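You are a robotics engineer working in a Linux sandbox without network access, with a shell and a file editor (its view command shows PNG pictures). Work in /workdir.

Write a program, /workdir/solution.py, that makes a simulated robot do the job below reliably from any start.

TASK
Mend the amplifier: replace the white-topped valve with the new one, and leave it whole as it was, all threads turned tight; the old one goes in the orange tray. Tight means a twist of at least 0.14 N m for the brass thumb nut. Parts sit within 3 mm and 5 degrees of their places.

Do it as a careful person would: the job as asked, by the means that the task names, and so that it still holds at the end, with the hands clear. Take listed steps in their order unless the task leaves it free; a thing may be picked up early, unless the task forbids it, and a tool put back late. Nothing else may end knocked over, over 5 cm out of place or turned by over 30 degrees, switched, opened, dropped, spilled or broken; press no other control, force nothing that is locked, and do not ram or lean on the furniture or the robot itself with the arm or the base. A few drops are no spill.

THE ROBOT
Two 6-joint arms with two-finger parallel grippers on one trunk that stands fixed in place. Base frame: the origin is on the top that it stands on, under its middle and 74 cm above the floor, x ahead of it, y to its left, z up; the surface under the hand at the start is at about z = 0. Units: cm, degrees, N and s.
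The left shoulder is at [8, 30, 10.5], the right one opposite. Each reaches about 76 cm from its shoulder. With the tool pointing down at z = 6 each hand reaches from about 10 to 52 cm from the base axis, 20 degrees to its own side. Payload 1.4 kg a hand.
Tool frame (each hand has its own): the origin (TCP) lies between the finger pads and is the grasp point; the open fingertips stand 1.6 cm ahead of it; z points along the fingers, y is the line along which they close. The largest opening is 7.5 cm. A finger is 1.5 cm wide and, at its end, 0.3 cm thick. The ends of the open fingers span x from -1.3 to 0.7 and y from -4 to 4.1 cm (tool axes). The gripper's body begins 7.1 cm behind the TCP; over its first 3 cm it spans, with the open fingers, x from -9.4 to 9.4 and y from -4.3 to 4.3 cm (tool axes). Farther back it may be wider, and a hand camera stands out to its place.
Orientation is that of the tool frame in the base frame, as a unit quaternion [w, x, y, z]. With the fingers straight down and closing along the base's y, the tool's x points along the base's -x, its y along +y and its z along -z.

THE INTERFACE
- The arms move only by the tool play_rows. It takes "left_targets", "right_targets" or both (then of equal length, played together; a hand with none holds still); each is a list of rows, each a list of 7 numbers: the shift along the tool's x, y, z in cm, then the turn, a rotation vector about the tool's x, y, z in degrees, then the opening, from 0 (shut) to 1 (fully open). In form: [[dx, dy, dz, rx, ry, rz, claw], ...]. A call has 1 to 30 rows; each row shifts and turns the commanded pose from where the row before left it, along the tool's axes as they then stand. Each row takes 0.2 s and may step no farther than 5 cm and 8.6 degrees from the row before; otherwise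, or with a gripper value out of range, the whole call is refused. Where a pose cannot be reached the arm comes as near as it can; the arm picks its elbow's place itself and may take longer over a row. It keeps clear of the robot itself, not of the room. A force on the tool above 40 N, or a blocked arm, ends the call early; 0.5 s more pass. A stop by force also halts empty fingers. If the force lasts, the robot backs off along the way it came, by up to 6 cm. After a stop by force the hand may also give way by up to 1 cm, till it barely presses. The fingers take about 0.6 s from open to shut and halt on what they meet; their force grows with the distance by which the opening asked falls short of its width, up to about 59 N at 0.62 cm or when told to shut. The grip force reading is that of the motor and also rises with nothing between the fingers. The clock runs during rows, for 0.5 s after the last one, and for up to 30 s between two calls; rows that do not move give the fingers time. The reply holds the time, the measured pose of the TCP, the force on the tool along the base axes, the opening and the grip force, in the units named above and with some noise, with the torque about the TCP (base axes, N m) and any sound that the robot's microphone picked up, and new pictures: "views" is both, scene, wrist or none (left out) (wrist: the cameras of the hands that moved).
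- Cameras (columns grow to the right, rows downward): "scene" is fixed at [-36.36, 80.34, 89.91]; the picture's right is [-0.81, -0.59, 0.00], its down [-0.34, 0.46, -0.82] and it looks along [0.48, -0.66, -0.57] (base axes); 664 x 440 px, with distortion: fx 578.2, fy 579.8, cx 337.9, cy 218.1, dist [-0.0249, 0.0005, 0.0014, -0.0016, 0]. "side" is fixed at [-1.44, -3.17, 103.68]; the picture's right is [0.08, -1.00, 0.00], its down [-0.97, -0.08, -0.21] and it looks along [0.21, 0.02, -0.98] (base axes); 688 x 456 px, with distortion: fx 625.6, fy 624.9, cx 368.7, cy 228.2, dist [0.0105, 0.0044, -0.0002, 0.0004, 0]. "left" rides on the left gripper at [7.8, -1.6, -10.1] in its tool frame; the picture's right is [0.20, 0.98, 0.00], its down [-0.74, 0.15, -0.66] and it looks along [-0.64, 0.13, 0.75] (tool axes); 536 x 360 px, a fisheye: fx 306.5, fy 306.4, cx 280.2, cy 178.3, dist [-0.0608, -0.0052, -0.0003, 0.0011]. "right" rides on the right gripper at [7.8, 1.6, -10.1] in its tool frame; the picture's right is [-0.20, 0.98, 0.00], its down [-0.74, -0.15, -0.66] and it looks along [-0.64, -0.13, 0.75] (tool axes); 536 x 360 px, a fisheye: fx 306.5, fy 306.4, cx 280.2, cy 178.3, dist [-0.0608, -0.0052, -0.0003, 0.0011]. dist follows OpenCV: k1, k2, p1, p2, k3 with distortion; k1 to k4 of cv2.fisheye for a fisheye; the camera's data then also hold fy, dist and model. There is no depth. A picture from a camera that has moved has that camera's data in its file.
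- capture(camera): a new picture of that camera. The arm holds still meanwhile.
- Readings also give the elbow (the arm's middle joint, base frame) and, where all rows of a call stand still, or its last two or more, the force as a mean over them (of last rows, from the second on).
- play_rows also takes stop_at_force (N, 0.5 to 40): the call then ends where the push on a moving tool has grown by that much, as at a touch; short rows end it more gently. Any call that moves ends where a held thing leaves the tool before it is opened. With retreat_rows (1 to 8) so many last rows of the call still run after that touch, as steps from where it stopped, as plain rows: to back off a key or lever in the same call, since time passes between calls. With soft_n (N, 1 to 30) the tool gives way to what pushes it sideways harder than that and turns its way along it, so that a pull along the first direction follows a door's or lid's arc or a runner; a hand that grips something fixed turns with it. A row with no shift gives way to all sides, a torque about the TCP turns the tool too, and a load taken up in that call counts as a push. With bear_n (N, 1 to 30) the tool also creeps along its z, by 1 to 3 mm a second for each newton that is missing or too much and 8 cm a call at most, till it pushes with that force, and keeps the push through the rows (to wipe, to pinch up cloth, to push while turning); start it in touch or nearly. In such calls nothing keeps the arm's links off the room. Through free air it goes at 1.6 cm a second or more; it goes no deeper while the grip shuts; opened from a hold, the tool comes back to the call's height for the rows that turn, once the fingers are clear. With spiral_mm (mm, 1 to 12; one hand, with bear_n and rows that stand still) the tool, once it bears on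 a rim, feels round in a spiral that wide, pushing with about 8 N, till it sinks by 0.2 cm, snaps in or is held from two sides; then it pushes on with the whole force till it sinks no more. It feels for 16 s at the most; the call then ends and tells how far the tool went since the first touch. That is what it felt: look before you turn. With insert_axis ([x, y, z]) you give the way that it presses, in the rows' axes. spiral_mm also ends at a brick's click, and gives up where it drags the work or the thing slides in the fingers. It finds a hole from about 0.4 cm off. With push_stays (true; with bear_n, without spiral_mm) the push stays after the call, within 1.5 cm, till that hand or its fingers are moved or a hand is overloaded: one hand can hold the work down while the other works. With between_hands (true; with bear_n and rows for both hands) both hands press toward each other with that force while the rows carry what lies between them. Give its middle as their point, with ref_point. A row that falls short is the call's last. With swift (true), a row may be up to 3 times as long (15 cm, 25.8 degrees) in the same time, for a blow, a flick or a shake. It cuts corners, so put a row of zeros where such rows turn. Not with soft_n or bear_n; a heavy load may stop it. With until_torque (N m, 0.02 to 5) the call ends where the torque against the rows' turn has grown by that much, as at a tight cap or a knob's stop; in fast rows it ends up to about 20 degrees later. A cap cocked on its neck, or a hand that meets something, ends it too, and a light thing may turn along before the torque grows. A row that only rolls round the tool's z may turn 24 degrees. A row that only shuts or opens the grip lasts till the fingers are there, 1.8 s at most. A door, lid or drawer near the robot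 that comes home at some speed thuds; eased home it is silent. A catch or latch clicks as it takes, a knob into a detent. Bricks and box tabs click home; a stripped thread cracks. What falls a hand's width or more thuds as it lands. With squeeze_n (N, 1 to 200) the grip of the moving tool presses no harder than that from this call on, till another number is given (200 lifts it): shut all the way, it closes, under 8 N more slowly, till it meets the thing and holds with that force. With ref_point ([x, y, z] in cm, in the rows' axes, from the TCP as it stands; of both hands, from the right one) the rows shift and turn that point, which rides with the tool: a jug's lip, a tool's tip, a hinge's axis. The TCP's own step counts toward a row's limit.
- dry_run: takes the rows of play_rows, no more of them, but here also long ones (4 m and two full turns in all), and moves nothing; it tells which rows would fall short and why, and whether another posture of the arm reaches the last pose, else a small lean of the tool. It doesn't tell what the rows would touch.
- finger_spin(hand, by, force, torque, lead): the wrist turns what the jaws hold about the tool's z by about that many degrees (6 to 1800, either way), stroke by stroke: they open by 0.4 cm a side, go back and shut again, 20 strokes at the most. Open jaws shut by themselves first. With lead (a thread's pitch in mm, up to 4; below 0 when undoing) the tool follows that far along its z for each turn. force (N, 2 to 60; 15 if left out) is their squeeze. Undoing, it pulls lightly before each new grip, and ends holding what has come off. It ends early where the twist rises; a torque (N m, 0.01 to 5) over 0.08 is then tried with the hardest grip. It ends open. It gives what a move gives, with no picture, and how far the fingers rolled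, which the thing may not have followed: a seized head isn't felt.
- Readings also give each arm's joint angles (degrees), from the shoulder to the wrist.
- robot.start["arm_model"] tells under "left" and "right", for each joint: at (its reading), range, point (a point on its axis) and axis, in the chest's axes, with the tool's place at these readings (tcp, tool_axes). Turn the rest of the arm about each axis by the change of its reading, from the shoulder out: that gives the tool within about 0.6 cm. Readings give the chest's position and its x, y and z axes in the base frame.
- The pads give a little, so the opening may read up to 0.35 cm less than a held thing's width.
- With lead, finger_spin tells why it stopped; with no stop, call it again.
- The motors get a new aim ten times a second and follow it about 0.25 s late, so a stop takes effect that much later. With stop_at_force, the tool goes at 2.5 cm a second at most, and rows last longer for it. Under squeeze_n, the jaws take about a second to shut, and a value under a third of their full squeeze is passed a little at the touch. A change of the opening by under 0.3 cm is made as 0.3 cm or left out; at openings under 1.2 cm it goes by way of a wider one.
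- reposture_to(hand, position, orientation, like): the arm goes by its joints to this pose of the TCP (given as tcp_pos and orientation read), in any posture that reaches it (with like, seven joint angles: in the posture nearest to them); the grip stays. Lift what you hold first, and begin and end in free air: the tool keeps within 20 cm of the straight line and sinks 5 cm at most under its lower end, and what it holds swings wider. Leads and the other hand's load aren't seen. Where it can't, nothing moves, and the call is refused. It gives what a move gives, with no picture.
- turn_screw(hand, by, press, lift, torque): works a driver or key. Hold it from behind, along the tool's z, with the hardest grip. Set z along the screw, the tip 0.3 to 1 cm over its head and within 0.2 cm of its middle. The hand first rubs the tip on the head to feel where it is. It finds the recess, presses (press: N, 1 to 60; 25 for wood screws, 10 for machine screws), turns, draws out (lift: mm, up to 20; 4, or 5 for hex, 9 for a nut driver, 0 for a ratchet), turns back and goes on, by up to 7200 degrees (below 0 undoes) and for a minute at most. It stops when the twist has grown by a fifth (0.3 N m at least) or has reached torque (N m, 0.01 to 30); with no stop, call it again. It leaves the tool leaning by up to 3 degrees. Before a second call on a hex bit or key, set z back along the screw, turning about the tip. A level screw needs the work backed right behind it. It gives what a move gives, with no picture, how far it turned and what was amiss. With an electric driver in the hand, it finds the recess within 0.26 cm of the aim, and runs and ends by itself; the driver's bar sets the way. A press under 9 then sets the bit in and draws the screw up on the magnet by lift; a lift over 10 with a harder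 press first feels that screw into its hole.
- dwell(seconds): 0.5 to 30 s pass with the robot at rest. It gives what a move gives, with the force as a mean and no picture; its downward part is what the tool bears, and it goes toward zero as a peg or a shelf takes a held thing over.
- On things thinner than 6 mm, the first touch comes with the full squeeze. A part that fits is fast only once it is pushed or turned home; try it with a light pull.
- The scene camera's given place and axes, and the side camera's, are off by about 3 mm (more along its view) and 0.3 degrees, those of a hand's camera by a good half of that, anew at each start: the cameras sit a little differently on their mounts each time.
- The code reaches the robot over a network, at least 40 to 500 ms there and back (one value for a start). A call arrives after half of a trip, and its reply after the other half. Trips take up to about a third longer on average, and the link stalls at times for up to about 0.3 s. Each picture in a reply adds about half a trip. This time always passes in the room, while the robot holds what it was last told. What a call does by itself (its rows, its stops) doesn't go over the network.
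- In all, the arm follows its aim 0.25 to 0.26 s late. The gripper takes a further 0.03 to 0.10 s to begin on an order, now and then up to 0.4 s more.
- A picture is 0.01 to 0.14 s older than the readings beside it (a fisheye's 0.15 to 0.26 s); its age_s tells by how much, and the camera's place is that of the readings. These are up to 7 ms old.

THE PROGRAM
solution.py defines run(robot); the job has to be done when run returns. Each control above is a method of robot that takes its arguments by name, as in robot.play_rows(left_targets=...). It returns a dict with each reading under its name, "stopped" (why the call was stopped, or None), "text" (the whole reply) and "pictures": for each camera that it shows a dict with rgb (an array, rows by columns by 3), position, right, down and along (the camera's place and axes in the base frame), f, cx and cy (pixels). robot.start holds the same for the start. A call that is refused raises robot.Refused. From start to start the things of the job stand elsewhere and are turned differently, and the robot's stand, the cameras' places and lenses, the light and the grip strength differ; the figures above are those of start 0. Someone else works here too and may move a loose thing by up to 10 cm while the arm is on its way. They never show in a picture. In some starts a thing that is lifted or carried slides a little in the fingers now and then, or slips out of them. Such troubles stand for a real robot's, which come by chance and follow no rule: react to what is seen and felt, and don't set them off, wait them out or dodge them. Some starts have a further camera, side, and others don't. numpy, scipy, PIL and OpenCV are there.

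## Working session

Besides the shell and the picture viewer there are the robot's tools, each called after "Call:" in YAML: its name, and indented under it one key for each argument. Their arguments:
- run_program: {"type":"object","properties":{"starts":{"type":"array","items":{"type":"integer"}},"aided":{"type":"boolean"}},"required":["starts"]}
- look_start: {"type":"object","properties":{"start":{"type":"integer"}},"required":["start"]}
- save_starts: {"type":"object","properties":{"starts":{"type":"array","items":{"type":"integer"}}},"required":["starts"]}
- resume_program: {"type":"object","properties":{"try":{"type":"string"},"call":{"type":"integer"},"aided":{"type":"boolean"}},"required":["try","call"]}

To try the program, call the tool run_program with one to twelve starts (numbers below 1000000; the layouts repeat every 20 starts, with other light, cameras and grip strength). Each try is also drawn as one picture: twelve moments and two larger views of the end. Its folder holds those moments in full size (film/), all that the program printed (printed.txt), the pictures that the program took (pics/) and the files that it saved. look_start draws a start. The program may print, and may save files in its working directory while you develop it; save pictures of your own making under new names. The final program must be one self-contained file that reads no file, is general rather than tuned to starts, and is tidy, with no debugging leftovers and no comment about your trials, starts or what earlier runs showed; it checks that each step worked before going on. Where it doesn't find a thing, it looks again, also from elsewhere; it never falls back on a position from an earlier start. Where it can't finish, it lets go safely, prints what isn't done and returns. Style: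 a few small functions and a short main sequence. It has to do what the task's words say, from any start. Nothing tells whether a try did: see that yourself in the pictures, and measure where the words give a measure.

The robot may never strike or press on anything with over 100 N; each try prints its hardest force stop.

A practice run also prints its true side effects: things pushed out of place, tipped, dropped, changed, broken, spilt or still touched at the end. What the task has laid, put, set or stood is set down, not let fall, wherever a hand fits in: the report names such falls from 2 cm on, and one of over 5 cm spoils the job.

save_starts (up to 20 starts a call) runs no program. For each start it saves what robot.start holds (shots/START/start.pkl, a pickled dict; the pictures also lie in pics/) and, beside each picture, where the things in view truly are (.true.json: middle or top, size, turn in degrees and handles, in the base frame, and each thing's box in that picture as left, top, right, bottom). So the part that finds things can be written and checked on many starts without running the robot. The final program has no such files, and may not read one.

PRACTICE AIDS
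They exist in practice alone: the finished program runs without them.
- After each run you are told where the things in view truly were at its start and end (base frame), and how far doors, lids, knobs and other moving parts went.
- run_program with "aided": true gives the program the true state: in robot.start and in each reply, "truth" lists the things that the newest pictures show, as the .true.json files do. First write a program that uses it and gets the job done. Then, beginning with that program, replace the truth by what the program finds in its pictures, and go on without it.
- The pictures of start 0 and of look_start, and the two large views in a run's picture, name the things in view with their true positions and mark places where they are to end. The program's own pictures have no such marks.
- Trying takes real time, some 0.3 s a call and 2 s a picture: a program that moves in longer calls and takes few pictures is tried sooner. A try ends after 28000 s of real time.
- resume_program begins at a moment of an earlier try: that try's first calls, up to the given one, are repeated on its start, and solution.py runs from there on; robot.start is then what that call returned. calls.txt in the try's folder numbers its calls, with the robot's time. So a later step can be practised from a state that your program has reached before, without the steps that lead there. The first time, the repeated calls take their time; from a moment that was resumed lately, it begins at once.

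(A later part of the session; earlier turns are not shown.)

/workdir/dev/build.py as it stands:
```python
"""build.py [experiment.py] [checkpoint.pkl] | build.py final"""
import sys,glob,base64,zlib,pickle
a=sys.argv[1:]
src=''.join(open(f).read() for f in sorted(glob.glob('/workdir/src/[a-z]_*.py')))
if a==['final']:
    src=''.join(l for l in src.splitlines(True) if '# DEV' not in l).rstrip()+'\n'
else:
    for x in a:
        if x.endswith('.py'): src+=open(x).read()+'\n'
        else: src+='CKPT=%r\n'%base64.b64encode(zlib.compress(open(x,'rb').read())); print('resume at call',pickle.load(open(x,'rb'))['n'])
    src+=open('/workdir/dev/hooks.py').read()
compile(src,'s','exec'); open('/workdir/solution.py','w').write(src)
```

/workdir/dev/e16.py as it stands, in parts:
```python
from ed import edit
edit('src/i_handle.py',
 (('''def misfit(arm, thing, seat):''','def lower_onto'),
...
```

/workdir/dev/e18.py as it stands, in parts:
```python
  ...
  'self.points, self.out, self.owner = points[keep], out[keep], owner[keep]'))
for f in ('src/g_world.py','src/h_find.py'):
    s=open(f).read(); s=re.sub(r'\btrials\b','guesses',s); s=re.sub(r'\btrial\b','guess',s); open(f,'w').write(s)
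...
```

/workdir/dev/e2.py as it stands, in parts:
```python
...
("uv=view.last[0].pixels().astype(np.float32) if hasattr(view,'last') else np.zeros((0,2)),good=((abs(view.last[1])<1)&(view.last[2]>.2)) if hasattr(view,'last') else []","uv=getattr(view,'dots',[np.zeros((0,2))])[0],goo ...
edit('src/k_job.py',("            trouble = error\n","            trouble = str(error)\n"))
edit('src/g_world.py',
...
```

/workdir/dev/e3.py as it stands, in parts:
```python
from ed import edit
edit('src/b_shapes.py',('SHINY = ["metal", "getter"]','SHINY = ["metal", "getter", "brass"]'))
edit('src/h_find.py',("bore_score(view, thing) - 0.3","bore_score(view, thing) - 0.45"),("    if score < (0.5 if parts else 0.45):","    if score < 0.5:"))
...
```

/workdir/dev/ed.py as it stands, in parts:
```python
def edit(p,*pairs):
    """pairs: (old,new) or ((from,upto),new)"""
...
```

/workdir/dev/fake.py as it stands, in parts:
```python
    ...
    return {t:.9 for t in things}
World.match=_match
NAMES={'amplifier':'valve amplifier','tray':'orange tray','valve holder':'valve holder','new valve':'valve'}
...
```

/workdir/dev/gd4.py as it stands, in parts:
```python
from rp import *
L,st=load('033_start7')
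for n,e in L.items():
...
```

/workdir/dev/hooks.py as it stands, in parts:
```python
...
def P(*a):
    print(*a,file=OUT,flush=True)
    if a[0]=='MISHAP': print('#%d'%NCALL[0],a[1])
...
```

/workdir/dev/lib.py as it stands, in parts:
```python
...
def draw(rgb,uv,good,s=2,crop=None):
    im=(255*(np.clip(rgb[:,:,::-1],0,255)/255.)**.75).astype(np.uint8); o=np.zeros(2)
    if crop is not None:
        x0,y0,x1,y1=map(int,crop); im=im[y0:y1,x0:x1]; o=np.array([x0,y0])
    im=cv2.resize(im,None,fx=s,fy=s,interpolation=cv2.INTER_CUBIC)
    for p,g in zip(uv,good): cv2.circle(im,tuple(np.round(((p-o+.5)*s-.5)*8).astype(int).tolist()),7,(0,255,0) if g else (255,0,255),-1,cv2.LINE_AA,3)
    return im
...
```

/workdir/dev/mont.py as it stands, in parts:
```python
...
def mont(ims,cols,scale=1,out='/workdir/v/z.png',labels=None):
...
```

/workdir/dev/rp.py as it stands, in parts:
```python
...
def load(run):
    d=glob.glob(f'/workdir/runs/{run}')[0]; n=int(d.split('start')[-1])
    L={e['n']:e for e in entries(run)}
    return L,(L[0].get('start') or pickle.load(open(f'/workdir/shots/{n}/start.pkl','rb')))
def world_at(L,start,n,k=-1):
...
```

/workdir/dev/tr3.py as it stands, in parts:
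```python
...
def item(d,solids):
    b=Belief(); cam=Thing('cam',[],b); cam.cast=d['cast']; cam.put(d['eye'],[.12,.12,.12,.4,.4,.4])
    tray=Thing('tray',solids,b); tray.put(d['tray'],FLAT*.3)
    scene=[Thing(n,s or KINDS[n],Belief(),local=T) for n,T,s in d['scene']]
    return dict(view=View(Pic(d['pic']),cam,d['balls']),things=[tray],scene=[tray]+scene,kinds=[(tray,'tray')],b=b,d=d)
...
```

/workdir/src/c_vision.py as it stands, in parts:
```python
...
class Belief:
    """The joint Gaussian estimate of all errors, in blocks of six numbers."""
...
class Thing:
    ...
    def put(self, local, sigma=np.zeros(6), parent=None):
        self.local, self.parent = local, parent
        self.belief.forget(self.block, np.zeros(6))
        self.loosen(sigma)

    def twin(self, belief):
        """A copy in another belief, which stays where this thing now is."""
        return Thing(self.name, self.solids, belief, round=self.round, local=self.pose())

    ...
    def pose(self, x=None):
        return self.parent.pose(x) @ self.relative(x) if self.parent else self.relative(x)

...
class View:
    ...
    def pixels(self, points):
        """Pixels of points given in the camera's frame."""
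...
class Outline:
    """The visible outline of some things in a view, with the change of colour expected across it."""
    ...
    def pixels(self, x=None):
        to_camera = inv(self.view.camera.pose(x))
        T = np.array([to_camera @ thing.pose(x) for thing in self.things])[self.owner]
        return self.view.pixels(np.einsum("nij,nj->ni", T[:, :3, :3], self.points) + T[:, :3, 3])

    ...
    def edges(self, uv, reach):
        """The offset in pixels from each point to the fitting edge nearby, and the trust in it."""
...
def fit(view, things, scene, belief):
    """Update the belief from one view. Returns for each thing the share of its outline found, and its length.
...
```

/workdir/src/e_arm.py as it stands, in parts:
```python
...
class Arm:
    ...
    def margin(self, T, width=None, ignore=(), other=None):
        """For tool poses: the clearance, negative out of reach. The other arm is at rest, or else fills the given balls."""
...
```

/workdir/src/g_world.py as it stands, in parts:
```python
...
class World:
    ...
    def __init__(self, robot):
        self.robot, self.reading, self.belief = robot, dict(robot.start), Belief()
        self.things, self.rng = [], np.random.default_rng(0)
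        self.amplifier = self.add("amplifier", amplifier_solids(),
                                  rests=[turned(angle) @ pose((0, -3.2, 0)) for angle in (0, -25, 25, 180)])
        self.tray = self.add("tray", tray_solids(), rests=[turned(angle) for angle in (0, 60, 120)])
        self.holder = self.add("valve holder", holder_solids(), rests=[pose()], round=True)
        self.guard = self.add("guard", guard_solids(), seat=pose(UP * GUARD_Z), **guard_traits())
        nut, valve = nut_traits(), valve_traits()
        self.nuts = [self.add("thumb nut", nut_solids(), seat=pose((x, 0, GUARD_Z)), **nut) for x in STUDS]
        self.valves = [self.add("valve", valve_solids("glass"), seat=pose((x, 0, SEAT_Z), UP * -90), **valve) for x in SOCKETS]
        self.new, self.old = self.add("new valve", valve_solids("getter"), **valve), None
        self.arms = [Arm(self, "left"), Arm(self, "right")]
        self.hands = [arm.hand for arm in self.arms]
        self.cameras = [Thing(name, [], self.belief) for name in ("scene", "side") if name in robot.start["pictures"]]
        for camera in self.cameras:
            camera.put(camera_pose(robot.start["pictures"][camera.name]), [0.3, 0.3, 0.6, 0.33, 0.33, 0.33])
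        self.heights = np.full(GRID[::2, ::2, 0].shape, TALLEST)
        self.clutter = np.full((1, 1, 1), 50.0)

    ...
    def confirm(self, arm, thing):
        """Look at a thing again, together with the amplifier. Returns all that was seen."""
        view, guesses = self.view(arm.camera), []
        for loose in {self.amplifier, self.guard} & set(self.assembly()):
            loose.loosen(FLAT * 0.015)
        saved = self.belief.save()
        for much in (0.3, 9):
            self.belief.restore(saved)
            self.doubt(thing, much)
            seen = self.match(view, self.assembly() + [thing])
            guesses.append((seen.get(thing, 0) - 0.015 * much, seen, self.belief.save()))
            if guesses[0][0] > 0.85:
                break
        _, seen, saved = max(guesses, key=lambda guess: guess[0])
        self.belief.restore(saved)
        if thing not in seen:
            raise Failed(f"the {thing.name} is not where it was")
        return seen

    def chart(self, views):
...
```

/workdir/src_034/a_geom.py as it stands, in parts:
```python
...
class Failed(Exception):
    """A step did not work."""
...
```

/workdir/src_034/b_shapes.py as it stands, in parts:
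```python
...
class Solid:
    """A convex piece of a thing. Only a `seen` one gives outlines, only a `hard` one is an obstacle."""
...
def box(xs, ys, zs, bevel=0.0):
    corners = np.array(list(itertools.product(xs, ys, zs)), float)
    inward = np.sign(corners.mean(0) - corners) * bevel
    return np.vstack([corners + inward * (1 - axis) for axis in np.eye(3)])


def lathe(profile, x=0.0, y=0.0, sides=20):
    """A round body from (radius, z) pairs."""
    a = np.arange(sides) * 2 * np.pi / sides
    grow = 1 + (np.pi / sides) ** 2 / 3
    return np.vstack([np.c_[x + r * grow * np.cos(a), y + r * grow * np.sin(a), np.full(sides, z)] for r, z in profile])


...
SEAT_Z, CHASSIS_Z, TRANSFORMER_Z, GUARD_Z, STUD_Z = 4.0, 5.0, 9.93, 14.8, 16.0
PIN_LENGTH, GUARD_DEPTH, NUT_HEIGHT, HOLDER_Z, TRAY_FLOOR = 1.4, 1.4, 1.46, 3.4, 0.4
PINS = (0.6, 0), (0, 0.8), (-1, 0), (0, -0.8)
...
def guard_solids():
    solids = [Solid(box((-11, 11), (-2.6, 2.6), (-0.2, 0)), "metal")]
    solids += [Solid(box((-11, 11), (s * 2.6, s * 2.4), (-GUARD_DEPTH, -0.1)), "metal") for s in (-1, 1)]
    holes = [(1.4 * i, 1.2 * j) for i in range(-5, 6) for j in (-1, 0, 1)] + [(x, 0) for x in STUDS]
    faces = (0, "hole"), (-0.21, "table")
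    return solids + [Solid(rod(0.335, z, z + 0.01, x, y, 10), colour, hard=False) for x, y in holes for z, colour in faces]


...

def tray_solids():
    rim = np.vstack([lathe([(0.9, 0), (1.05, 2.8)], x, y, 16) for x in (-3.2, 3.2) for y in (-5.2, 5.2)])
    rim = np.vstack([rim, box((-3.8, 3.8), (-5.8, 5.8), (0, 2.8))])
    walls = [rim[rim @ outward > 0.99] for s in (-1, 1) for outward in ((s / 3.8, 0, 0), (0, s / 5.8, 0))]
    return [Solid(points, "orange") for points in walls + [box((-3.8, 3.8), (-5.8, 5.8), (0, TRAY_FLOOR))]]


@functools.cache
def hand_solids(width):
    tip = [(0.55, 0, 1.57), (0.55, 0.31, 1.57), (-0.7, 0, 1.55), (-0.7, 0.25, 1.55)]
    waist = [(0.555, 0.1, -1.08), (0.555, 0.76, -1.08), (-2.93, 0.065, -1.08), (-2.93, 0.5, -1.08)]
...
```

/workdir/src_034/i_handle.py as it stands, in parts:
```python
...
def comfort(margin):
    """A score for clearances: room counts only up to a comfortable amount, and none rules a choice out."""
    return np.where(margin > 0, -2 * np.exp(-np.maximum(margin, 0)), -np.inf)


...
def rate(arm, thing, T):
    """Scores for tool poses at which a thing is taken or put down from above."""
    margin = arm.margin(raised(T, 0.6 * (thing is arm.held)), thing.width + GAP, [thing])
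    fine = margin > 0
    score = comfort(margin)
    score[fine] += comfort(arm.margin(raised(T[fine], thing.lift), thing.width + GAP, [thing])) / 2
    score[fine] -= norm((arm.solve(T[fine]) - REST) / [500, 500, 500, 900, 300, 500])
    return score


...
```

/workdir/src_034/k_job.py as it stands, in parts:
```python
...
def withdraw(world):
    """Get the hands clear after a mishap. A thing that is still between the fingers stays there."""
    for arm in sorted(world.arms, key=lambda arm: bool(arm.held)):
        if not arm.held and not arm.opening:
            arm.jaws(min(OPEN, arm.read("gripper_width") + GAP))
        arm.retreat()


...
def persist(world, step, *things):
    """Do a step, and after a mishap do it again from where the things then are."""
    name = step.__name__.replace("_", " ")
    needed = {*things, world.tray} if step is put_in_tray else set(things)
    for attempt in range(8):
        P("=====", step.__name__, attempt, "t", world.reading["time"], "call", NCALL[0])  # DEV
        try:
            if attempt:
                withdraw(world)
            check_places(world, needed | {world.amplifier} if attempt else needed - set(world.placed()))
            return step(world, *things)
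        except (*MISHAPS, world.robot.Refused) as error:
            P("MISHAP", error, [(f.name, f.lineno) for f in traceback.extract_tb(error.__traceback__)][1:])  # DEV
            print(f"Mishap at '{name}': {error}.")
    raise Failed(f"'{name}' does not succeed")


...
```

```bash
cd /workdir; cat > dev/e19.py <<'EOF'
from ed import edit
edit('src/b_shapes.py',
(('def tray_solids():','\n\n@functools.cache'),'''def tray_solids():
    """A floor and four walls. Only their rims give outlines, as their feet lie in shadow."""
    solids = [Solid(box((-3.8, 3.8), (-5.8, 5.8), (0, TRAY_FLOOR)), "orange")]
    for profile, seen in (([(0.8, 0), (0.92, 2.2)], False), ([(0.92, 2.2), (0.95, 2.8)], True)):
        corners = [lathe(profile, x, y, 16) for x in (-3.27, 3.27) for y in (-5.27, 5.27)]
        ring = np.vstack([*corners, box((-3.8, 3.8), (-5.8, 5.8), [z for _, z in profile])])
        solids += [Solid(ring[ring @ outward > 0.99], "orange", seen)
                   for s in (-1, 1) for outward in ((s / 3.8, 0, 0), (0, s / 5.8, 0))]
    return solids
'''),
('holes = [(1.4 * i, 1.2 * j)','holes = [(HOLE_PITCH * i, 1.2 * j)'),
('PIN_LENGTH, GUARD_DEPTH, NUT_HEIGHT, HOLDER_Z, TRAY_FLOOR = 1.4, 1.4, 1.46, 3.4, 0.4','PIN_LENGTH, GUARD_DEPTH, HOLE_PITCH, NUT_HEIGHT, HOLDER_Z, TRAY_FLOOR = 1.4, 1.4, 1.4, 1.46, 3.4, 0.4'))
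edit('src/g_world.py',
('''        if thing not in seen:
            raise Failed(f"the {thing.name} is not where it was")
        return seen
''','''        if thing not in seen or thing is self.guard and not thing.parent and self.off_by_holes(view):
            raise Failed(f"the {thing.name} is not where it was")
        return seen

    def off_by_holes(self, view):
        """Whether the guard fits a view better when it is slid along by some rows of its like holes."""
        guard, scores = self.guard.twin(Belief()), {}
        scene = [guard if thing is self.guard else thing for thing in self.scene()]
        for rows in range(-4, 5):
            guard.put(self.guard.pose() @ pose((rows * HOLE_PITCH, 0, 0)))
            outline = Outline(view, [guard], scene)
            miss, trust = outline.edges(outline.pixels(), 2)
            scores[rows] = np.sum(((abs(miss) < 1) & (trust > 0.2)) - 0.5)
        P("   holes", np.array(list(scores.values())) - scores[0])  # DEV
        return max(scores.values()) > scores[0] + 10
'''),
('self.things, self.rng = [], np.random.default_rng(0)','self.things, self.rng, self.whim = [], np.random.default_rng(0), 0.0'))
edit('src/i_handle.py',
('''    """Scores for tool poses at which a thing is taken or put down from above."""''',
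 '''    """Scores for tool poses at which a thing is taken or put down from above. A whim blurs them, to try other ways."""'''),
('''    score = comfort(margin)
    score[fine] += comfort(arm''','''    score = comfort(margin) + arm.world.rng.normal(0, arm.world.whim, margin.shape)
    score[fine] += comfort(arm'''))
edit('src/k_job.py',
('''        try:
            if attempt:
                withdraw(world)''','''        world.whim = 0.1 * max(0, attempt - 1)
        try:
            if attempt:
                withdraw(world)'''))
EOF
PYTHONPATH=dev python3 dev/e19.py; sed -n '/^def tray_solids/,/^def hand_solids/p' src/b_shapes.py; cd dev; python3 - <<'EOF'
from tr3 import *
R=[]
for d in D:
    it=item(d,tray_solids()); (sh,ln),=fit(it['view'],it['things'],it['scene'],it['b']); R.append((sh,ln,d['held']))
print('held',np.array([r[0] for r in R if r[2]]),[int(r[1]) for r in R if r[2]],'\nfree',np.sort([r[0] for r in R if not r[2]]))
EOF
cat > gd5.py <<'EOF'
from rp import *
import lib
lib.P=P=lambda *a:None
for d in ('033_start7','033_start2'):
    L,st=load(d); out=[]
    for n,e in L.items():
        fs=[(k,f) for k,f in enumerate(e.get('fits',[])) if 3 in f['things'] and f['state']['things'][3][1] is None]
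        if fs:
            k,f=max(fs,key=lambda kf:kf[1]['res'][kf[1]['things'].index(3)][0])
            w,arm,v=world_at(L,st,n,k); out.append((n,bool(w.off_by_holes(v))))
    print(d,out)
EOF
python3 gd5.py
```

```text
def tray_solids():
    """A floor and four walls. Only their rims give outlines, as their feet lie in shadow."""
    solids = [Solid(box((-3.8, 3.8), (-5.8, 5.8), (0, TRAY_FLOOR)), "orange")]
    for profile, seen in (([(0.8, 0), (0.92, 2.2)], False), ([(0.92, 2.2), (0.95, 2.8)], True)):
        corners = [lathe(profile, x, y, 16) for x in (-3.27, 3.27) for y in (-5.27, 5.27)]
        ring = np.vstack([*corners, box((-3.8, 3.8), (-5.8, 5.8), [z for _, z in profile])])
        solids += [Solid(ring[ring @ outward > 0.99], "orange", seen)
                   for s in (-1, 1) for outward in ((s / 3.8, 0, 0), (0, s / 5.8, 0))]
    return solids


@functools.cache
def hand_solids(width):
held [0.99 0.92 0.68 0.85 0.92 0.97 0.92 0.89 0.86 0.89 0.85 0.81 0.79] [99, 132, 57, 109, 122, 127, 90, 102, 99, 127, 34, 47, 33] 
free [0.5  0.53 0.58 0.8  0.84 0.96 0.96 0.97 0.97 0.97 0.97 0.98 0.98 0.98 0.98 0.98 0.98 0.98 0.98 0.98 0.98 0.99 0.99 0.99]
033_start7 [(332, False), (350, False), (390, False), (470, False), (472, True), (476, True), (564, True), (583, False), (585, False), (588, False)]
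033_start2 [(392, False), (409, False), (451, False), (524, False), (527, False), (530, False)]
```

```bash
cd /workdir/dev; python3 - <<'EOF'
from tr3 import *
ims=[]
for d in D:
    it=item(d,tray_solids()); v=it['view']; (sh,ln),=fit(v,it['things'],it['scene'],it['b'])
    if sh<.6:
        o=Outline(v,it['things'],it['scene']); uv=o.pixels(); miss,trust=o.edges(uv,4)
        ang=np.round(np.degrees(np.arctan2(*(o.points[:,:2]/[4.2,6.2]).T))/90)%4
        print(d['run'],d['n'],'%.2f'%sh,[(np.median(miss[ang==k]).round(1).item(),np.median(trust[ang==k]).round(1).item()) for k in range(4) if (ang==k).any()])
        c=uv.mean(0).astype(int); x0,y0=max(0,c[0]-90),max(0,c[1]-85)
        ims.append(draw(Pic(d['pic'])['rgb'],*v.dots,3,(x0,y0,x0+170,y0+170)))
mont(ims,3,.95)
EOF
```

```text
033_start1 380 0.58 [(0.1, 0.5), (0.0, 0.699999988079071), (0.0, 0.5), (-3.4, 0.4000000059604645)]
033_start2 436 0.50 [(-0.3, 0.8999999761581421), (-2.6, 0.5), (-2.0, 0.4000000059604645), (-0.4, 0.699999988079071)]
148 403_right 0.53 [(-1.2, 0.8999999761581421), (-0.3, 1.0), (-0.6, 0.699999988079071), (-2.6, 0.10000000149011612)]
```

View /workdir/v/z.png

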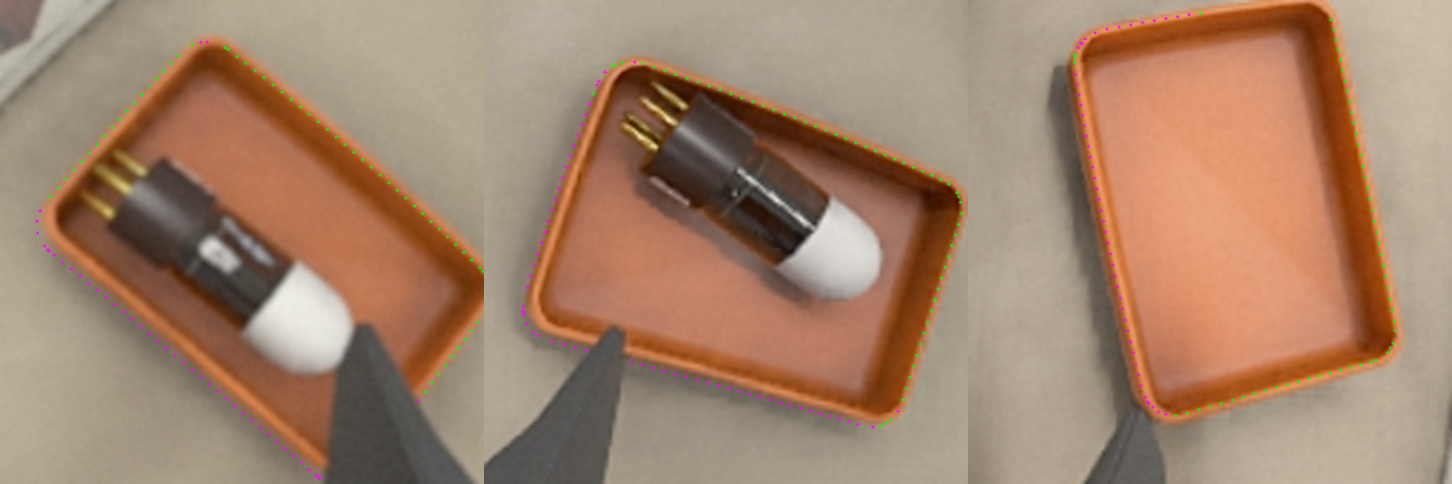

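```bash
cd /workdir/dev; cat fakeall.sh; python3 build.py; time bash fakeall.sh 8 9 14 2>&1 | tail -20; python3 build.py final; python3 lint.py; cd ..; cp solution.py final_036.py; rm -rf src_036; cp -r src src_036; md5sum solution.py; diff final_034.py solution.py; awk 'length>132' solution.py | wc -l
```

```text
cd /workdir/dev; export OMP_NUM_THREADS=1 OPENBLAS_NUM_THREADS=1
echo ${@:-$(seq 0 19)} | tr ' ' '\n' | xargs -P2 -I{} sh -c 'echo "{}: $(timeout 280 python3 fake.py {} 1 2>&1 | grep -v withdraw | cut -c1-90 | tail -5 | sed "s/The new valve is in.*/OK/" | tr "\n" " ")"'
8: #268 the guard is not where it was Mishap at 'put guard on': the guard is not where it was. Stopped: 'put guard on' does not succeed. Not done: put the guard on, screw the thumb nuts cpu 21 s, memory 275 MB  sim 451 cpu 21 calls 271 
9: #269 the guard is not where it was Mishap at 'put guard on': the guard is not where it was. Stopped: 'put guard on' does not succeed. Not done: put the guard on, screw the thumb nuts cpu 22 s, memory 271 MB  sim 470 cpu 22 calls 272 
14: #269 the guard is not where it was Mishap at 'put guard on': the guard is not where it was. Stopped: 'put guard on' does not succeed. Not done: put the guard on, screw the thumb nuts cpu 31 s, memory 273 MB  sim 462 cpu 31 calls 272 
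unused globals set()
Failed unused methods []
Solid unused methods []
Belief unused methods []
Thing unused methods []
View unused methods []
Outline unused methods []
Chain unused methods []
Arm unused methods []
World unused methods []
unread attrs set()
unused local steep {'goals'}
long route 38
unused local liking {'grips'}
unused local liking {'grips'}
lines 1984 longest 130 False []
fec6a5bab8563a0d6d196b2e89abb697  solution.py
158c158
< PIN_LENGTH, GUARD_DEPTH, NUT_HEIGHT, HOLDER_Z, TRAY_FLOOR = 1.4, 1.4, 1.46, 3.4, 0.4
---
> PIN_LENGTH, GUARD_DEPTH, HOLE_PITCH, NUT_HEIGHT, HOLDER_Z, TRAY_FLOOR = 1.4, 1.4, 1.4, 1.46, 3.4, 0.4
181c181
<     holes = [(1.4 * i, 1.2 * j) for i in range(-5, 6) for j in (-1, 0, 1)] + [(x, 0) for x in STUDS]
---
>     holes = [(HOLE_PITCH * i, 1.2 * j) for i in range(-5, 6) for j in (-1, 0, 1)] + [(x, 0) for x in STUDS]
205,208c205,212
<     rim = np.vstack([lathe([(0.9, 0), (1.05, 2.8)], x, y, 16) for x in (-3.2, 3.2) for y in (-5.2, 5.2)])
<     rim = np.vstack([rim, box((-3.8, 3.8), (-5.8, 5.8), (0, 2.8))])
<     walls = [rim[rim @ outward > 0.99] for s in (-1, 1) for outward in ((s / 3.8, 0, 0), (0, s / 5.8, 0))]
<     return [Solid(points, "orange") for points in walls + [box((-3.8, 3.8), (-5.8, 5.8), (0, TRAY_FLOOR))]]
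---
>     """A floor and four walls. Only their rims give outlines, as their feet lie in shadow."""
>     solids = [Solid(box((-3.8, 3.8), (-5.8, 5.8), (0, TRAY_FLOOR)), "orange")]
>     for profile, seen in (([(0.8, 0), (0.92, 2.2)], False), ([(0.92, 2.2), (0.95, 2.8)], True)):
>         corners = [lathe(profile, x, y, 16) for x in (-3.27, 3.27) for y in (-5.27, 5.27)]
>         ring = np.vstack([*corners, box((-3.8, 3.8), (-5.8, 5.8), [z for _, z in profile])])
>         solids += [Solid(ring[ring @ outward > 0.99], "orange", seen)
>                    for s in (-1, 1) for outward in ((s / 3.8, 0, 0), (0, s / 5.8, 0))]
>     return solids
983c987
<         self.things, self.rng = [], np.random.default_rng(0)
---
>         self.things, self.rng, self.whim = [], np.random.default_rng(0), 0.0
1073c1077
<         if thing not in seen:
---
>         if thing not in seen or thing is self.guard and not thing.parent and self.off_by_holes(view):
1076a1081,1091
>     def off_by_holes(self, view):
>         """Whether the guard fits a view better when it is slid along by some rows of its like holes."""
>         guard, scores = self.guard.twin(Belief()), {}
>         scene = [guard if thing is self.guard else thing for thing in self.scene()]
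>         for rows in range(-4, 5):
>             guard.put(self.guard.pose() @ pose((rows * HOLE_PITCH, 0, 0)))
>             outline = Outline(view, [guard], scene)
>             miss, trust = outline.edges(outline.pixels(), 2)
>             scores[rows] = np.sum(((abs(miss) < 1) & (trust > 0.2)) - 0.5)
>         return max(scores.values()) > scores[0] + 10
> 
1377c1392
<     """Scores for tool poses at which a thing is taken or put down from above."""
---
>     """Scores for tool poses at which a thing is taken or put down from above. A whim blurs them, to try other ways."""
1380c1395
<     score = comfort(margin)
---
>     score = comfort(margin) + arm.world.rng.normal(0, arm.world.whim, margin.shape)
1918a1934
>         world.whim = 0.1 * max(0, attempt - 1)
0
real	0m53.149s
user	1m12.864s
sys	0m1.713s
```

```bash
cd /workdir/dev; sed -i 's/^World.match=_match/World.match=_match; World.off_by_holes=lambda w,v:False/' fake.py; python3 build.py; time bash fakeall.sh 2>&1 | cut -c1-150; cd ..; cp final_036.py solution.py; md5sum solution.py
```

```text
0: OK cpu 22 s, memory 305 MB  sim 585 cpu 22 calls 367 
1: OK cpu 22 s, memory 273 MB  sim 562 cpu 22 calls 364 
2: OK cpu 20 s, memory 272 MB  sim 556 cpu 20 calls 364 
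3: OK cpu 28 s, memory 297 MB  sim 541 cpu 28 calls 363 
4: OK cpu 22 s, memory 276 MB  sim 545 cpu 21 calls 363 
5: OK cpu 23 s, memory 275 MB  sim 559 cpu 23 calls 363 
6: OK cpu 25 s, memory 273 MB  sim 570 cpu 25 calls 365 
7: OK cpu 20 s, memory 273 MB  sim 558 cpu 20 calls 365 
8: OK cpu 19 s, memory 271 MB  sim 534 cpu 19 calls 361 
9: OK cpu 20 s, memory 287 MB  sim 559 cpu 20 calls 364 
10: OK cpu 21 s, memory 273 MB  sim 569 cpu 21 calls 365 
11: OK cpu 20 s, memory 292 MB  sim 556 cpu 20 calls 361 
12: OK cpu 20 s, memory 280 MB  sim 563 cpu 20 calls 377 
13: OK cpu 19 s, memory 277 MB  sim 560 cpu 19 calls 366 
14: OK cpu 20 s, memory 272 MB  sim 546 cpu 20 calls 362 
15: OK cpu 22 s, memory 287 MB  sim 559 cpu 22 calls 362 
16: OK cpu 20 s, memory 273 MB  sim 563 cpu 20 calls 364 
17: OK cpu 23 s, memory 274 MB  sim 556 cpu 23 calls 365 
18: OK cpu 21 s, memory 327 MB  sim 560 cpu 21 calls 366 
19: OK cpu 20 s, memory 273 MB  sim 535 cpu 20 calls 361 
fec6a5bab8563a0d6d196b2e89abb697  solution.py
real	3m41.137s
user	6m55.104s
sys	0m12.408s
```

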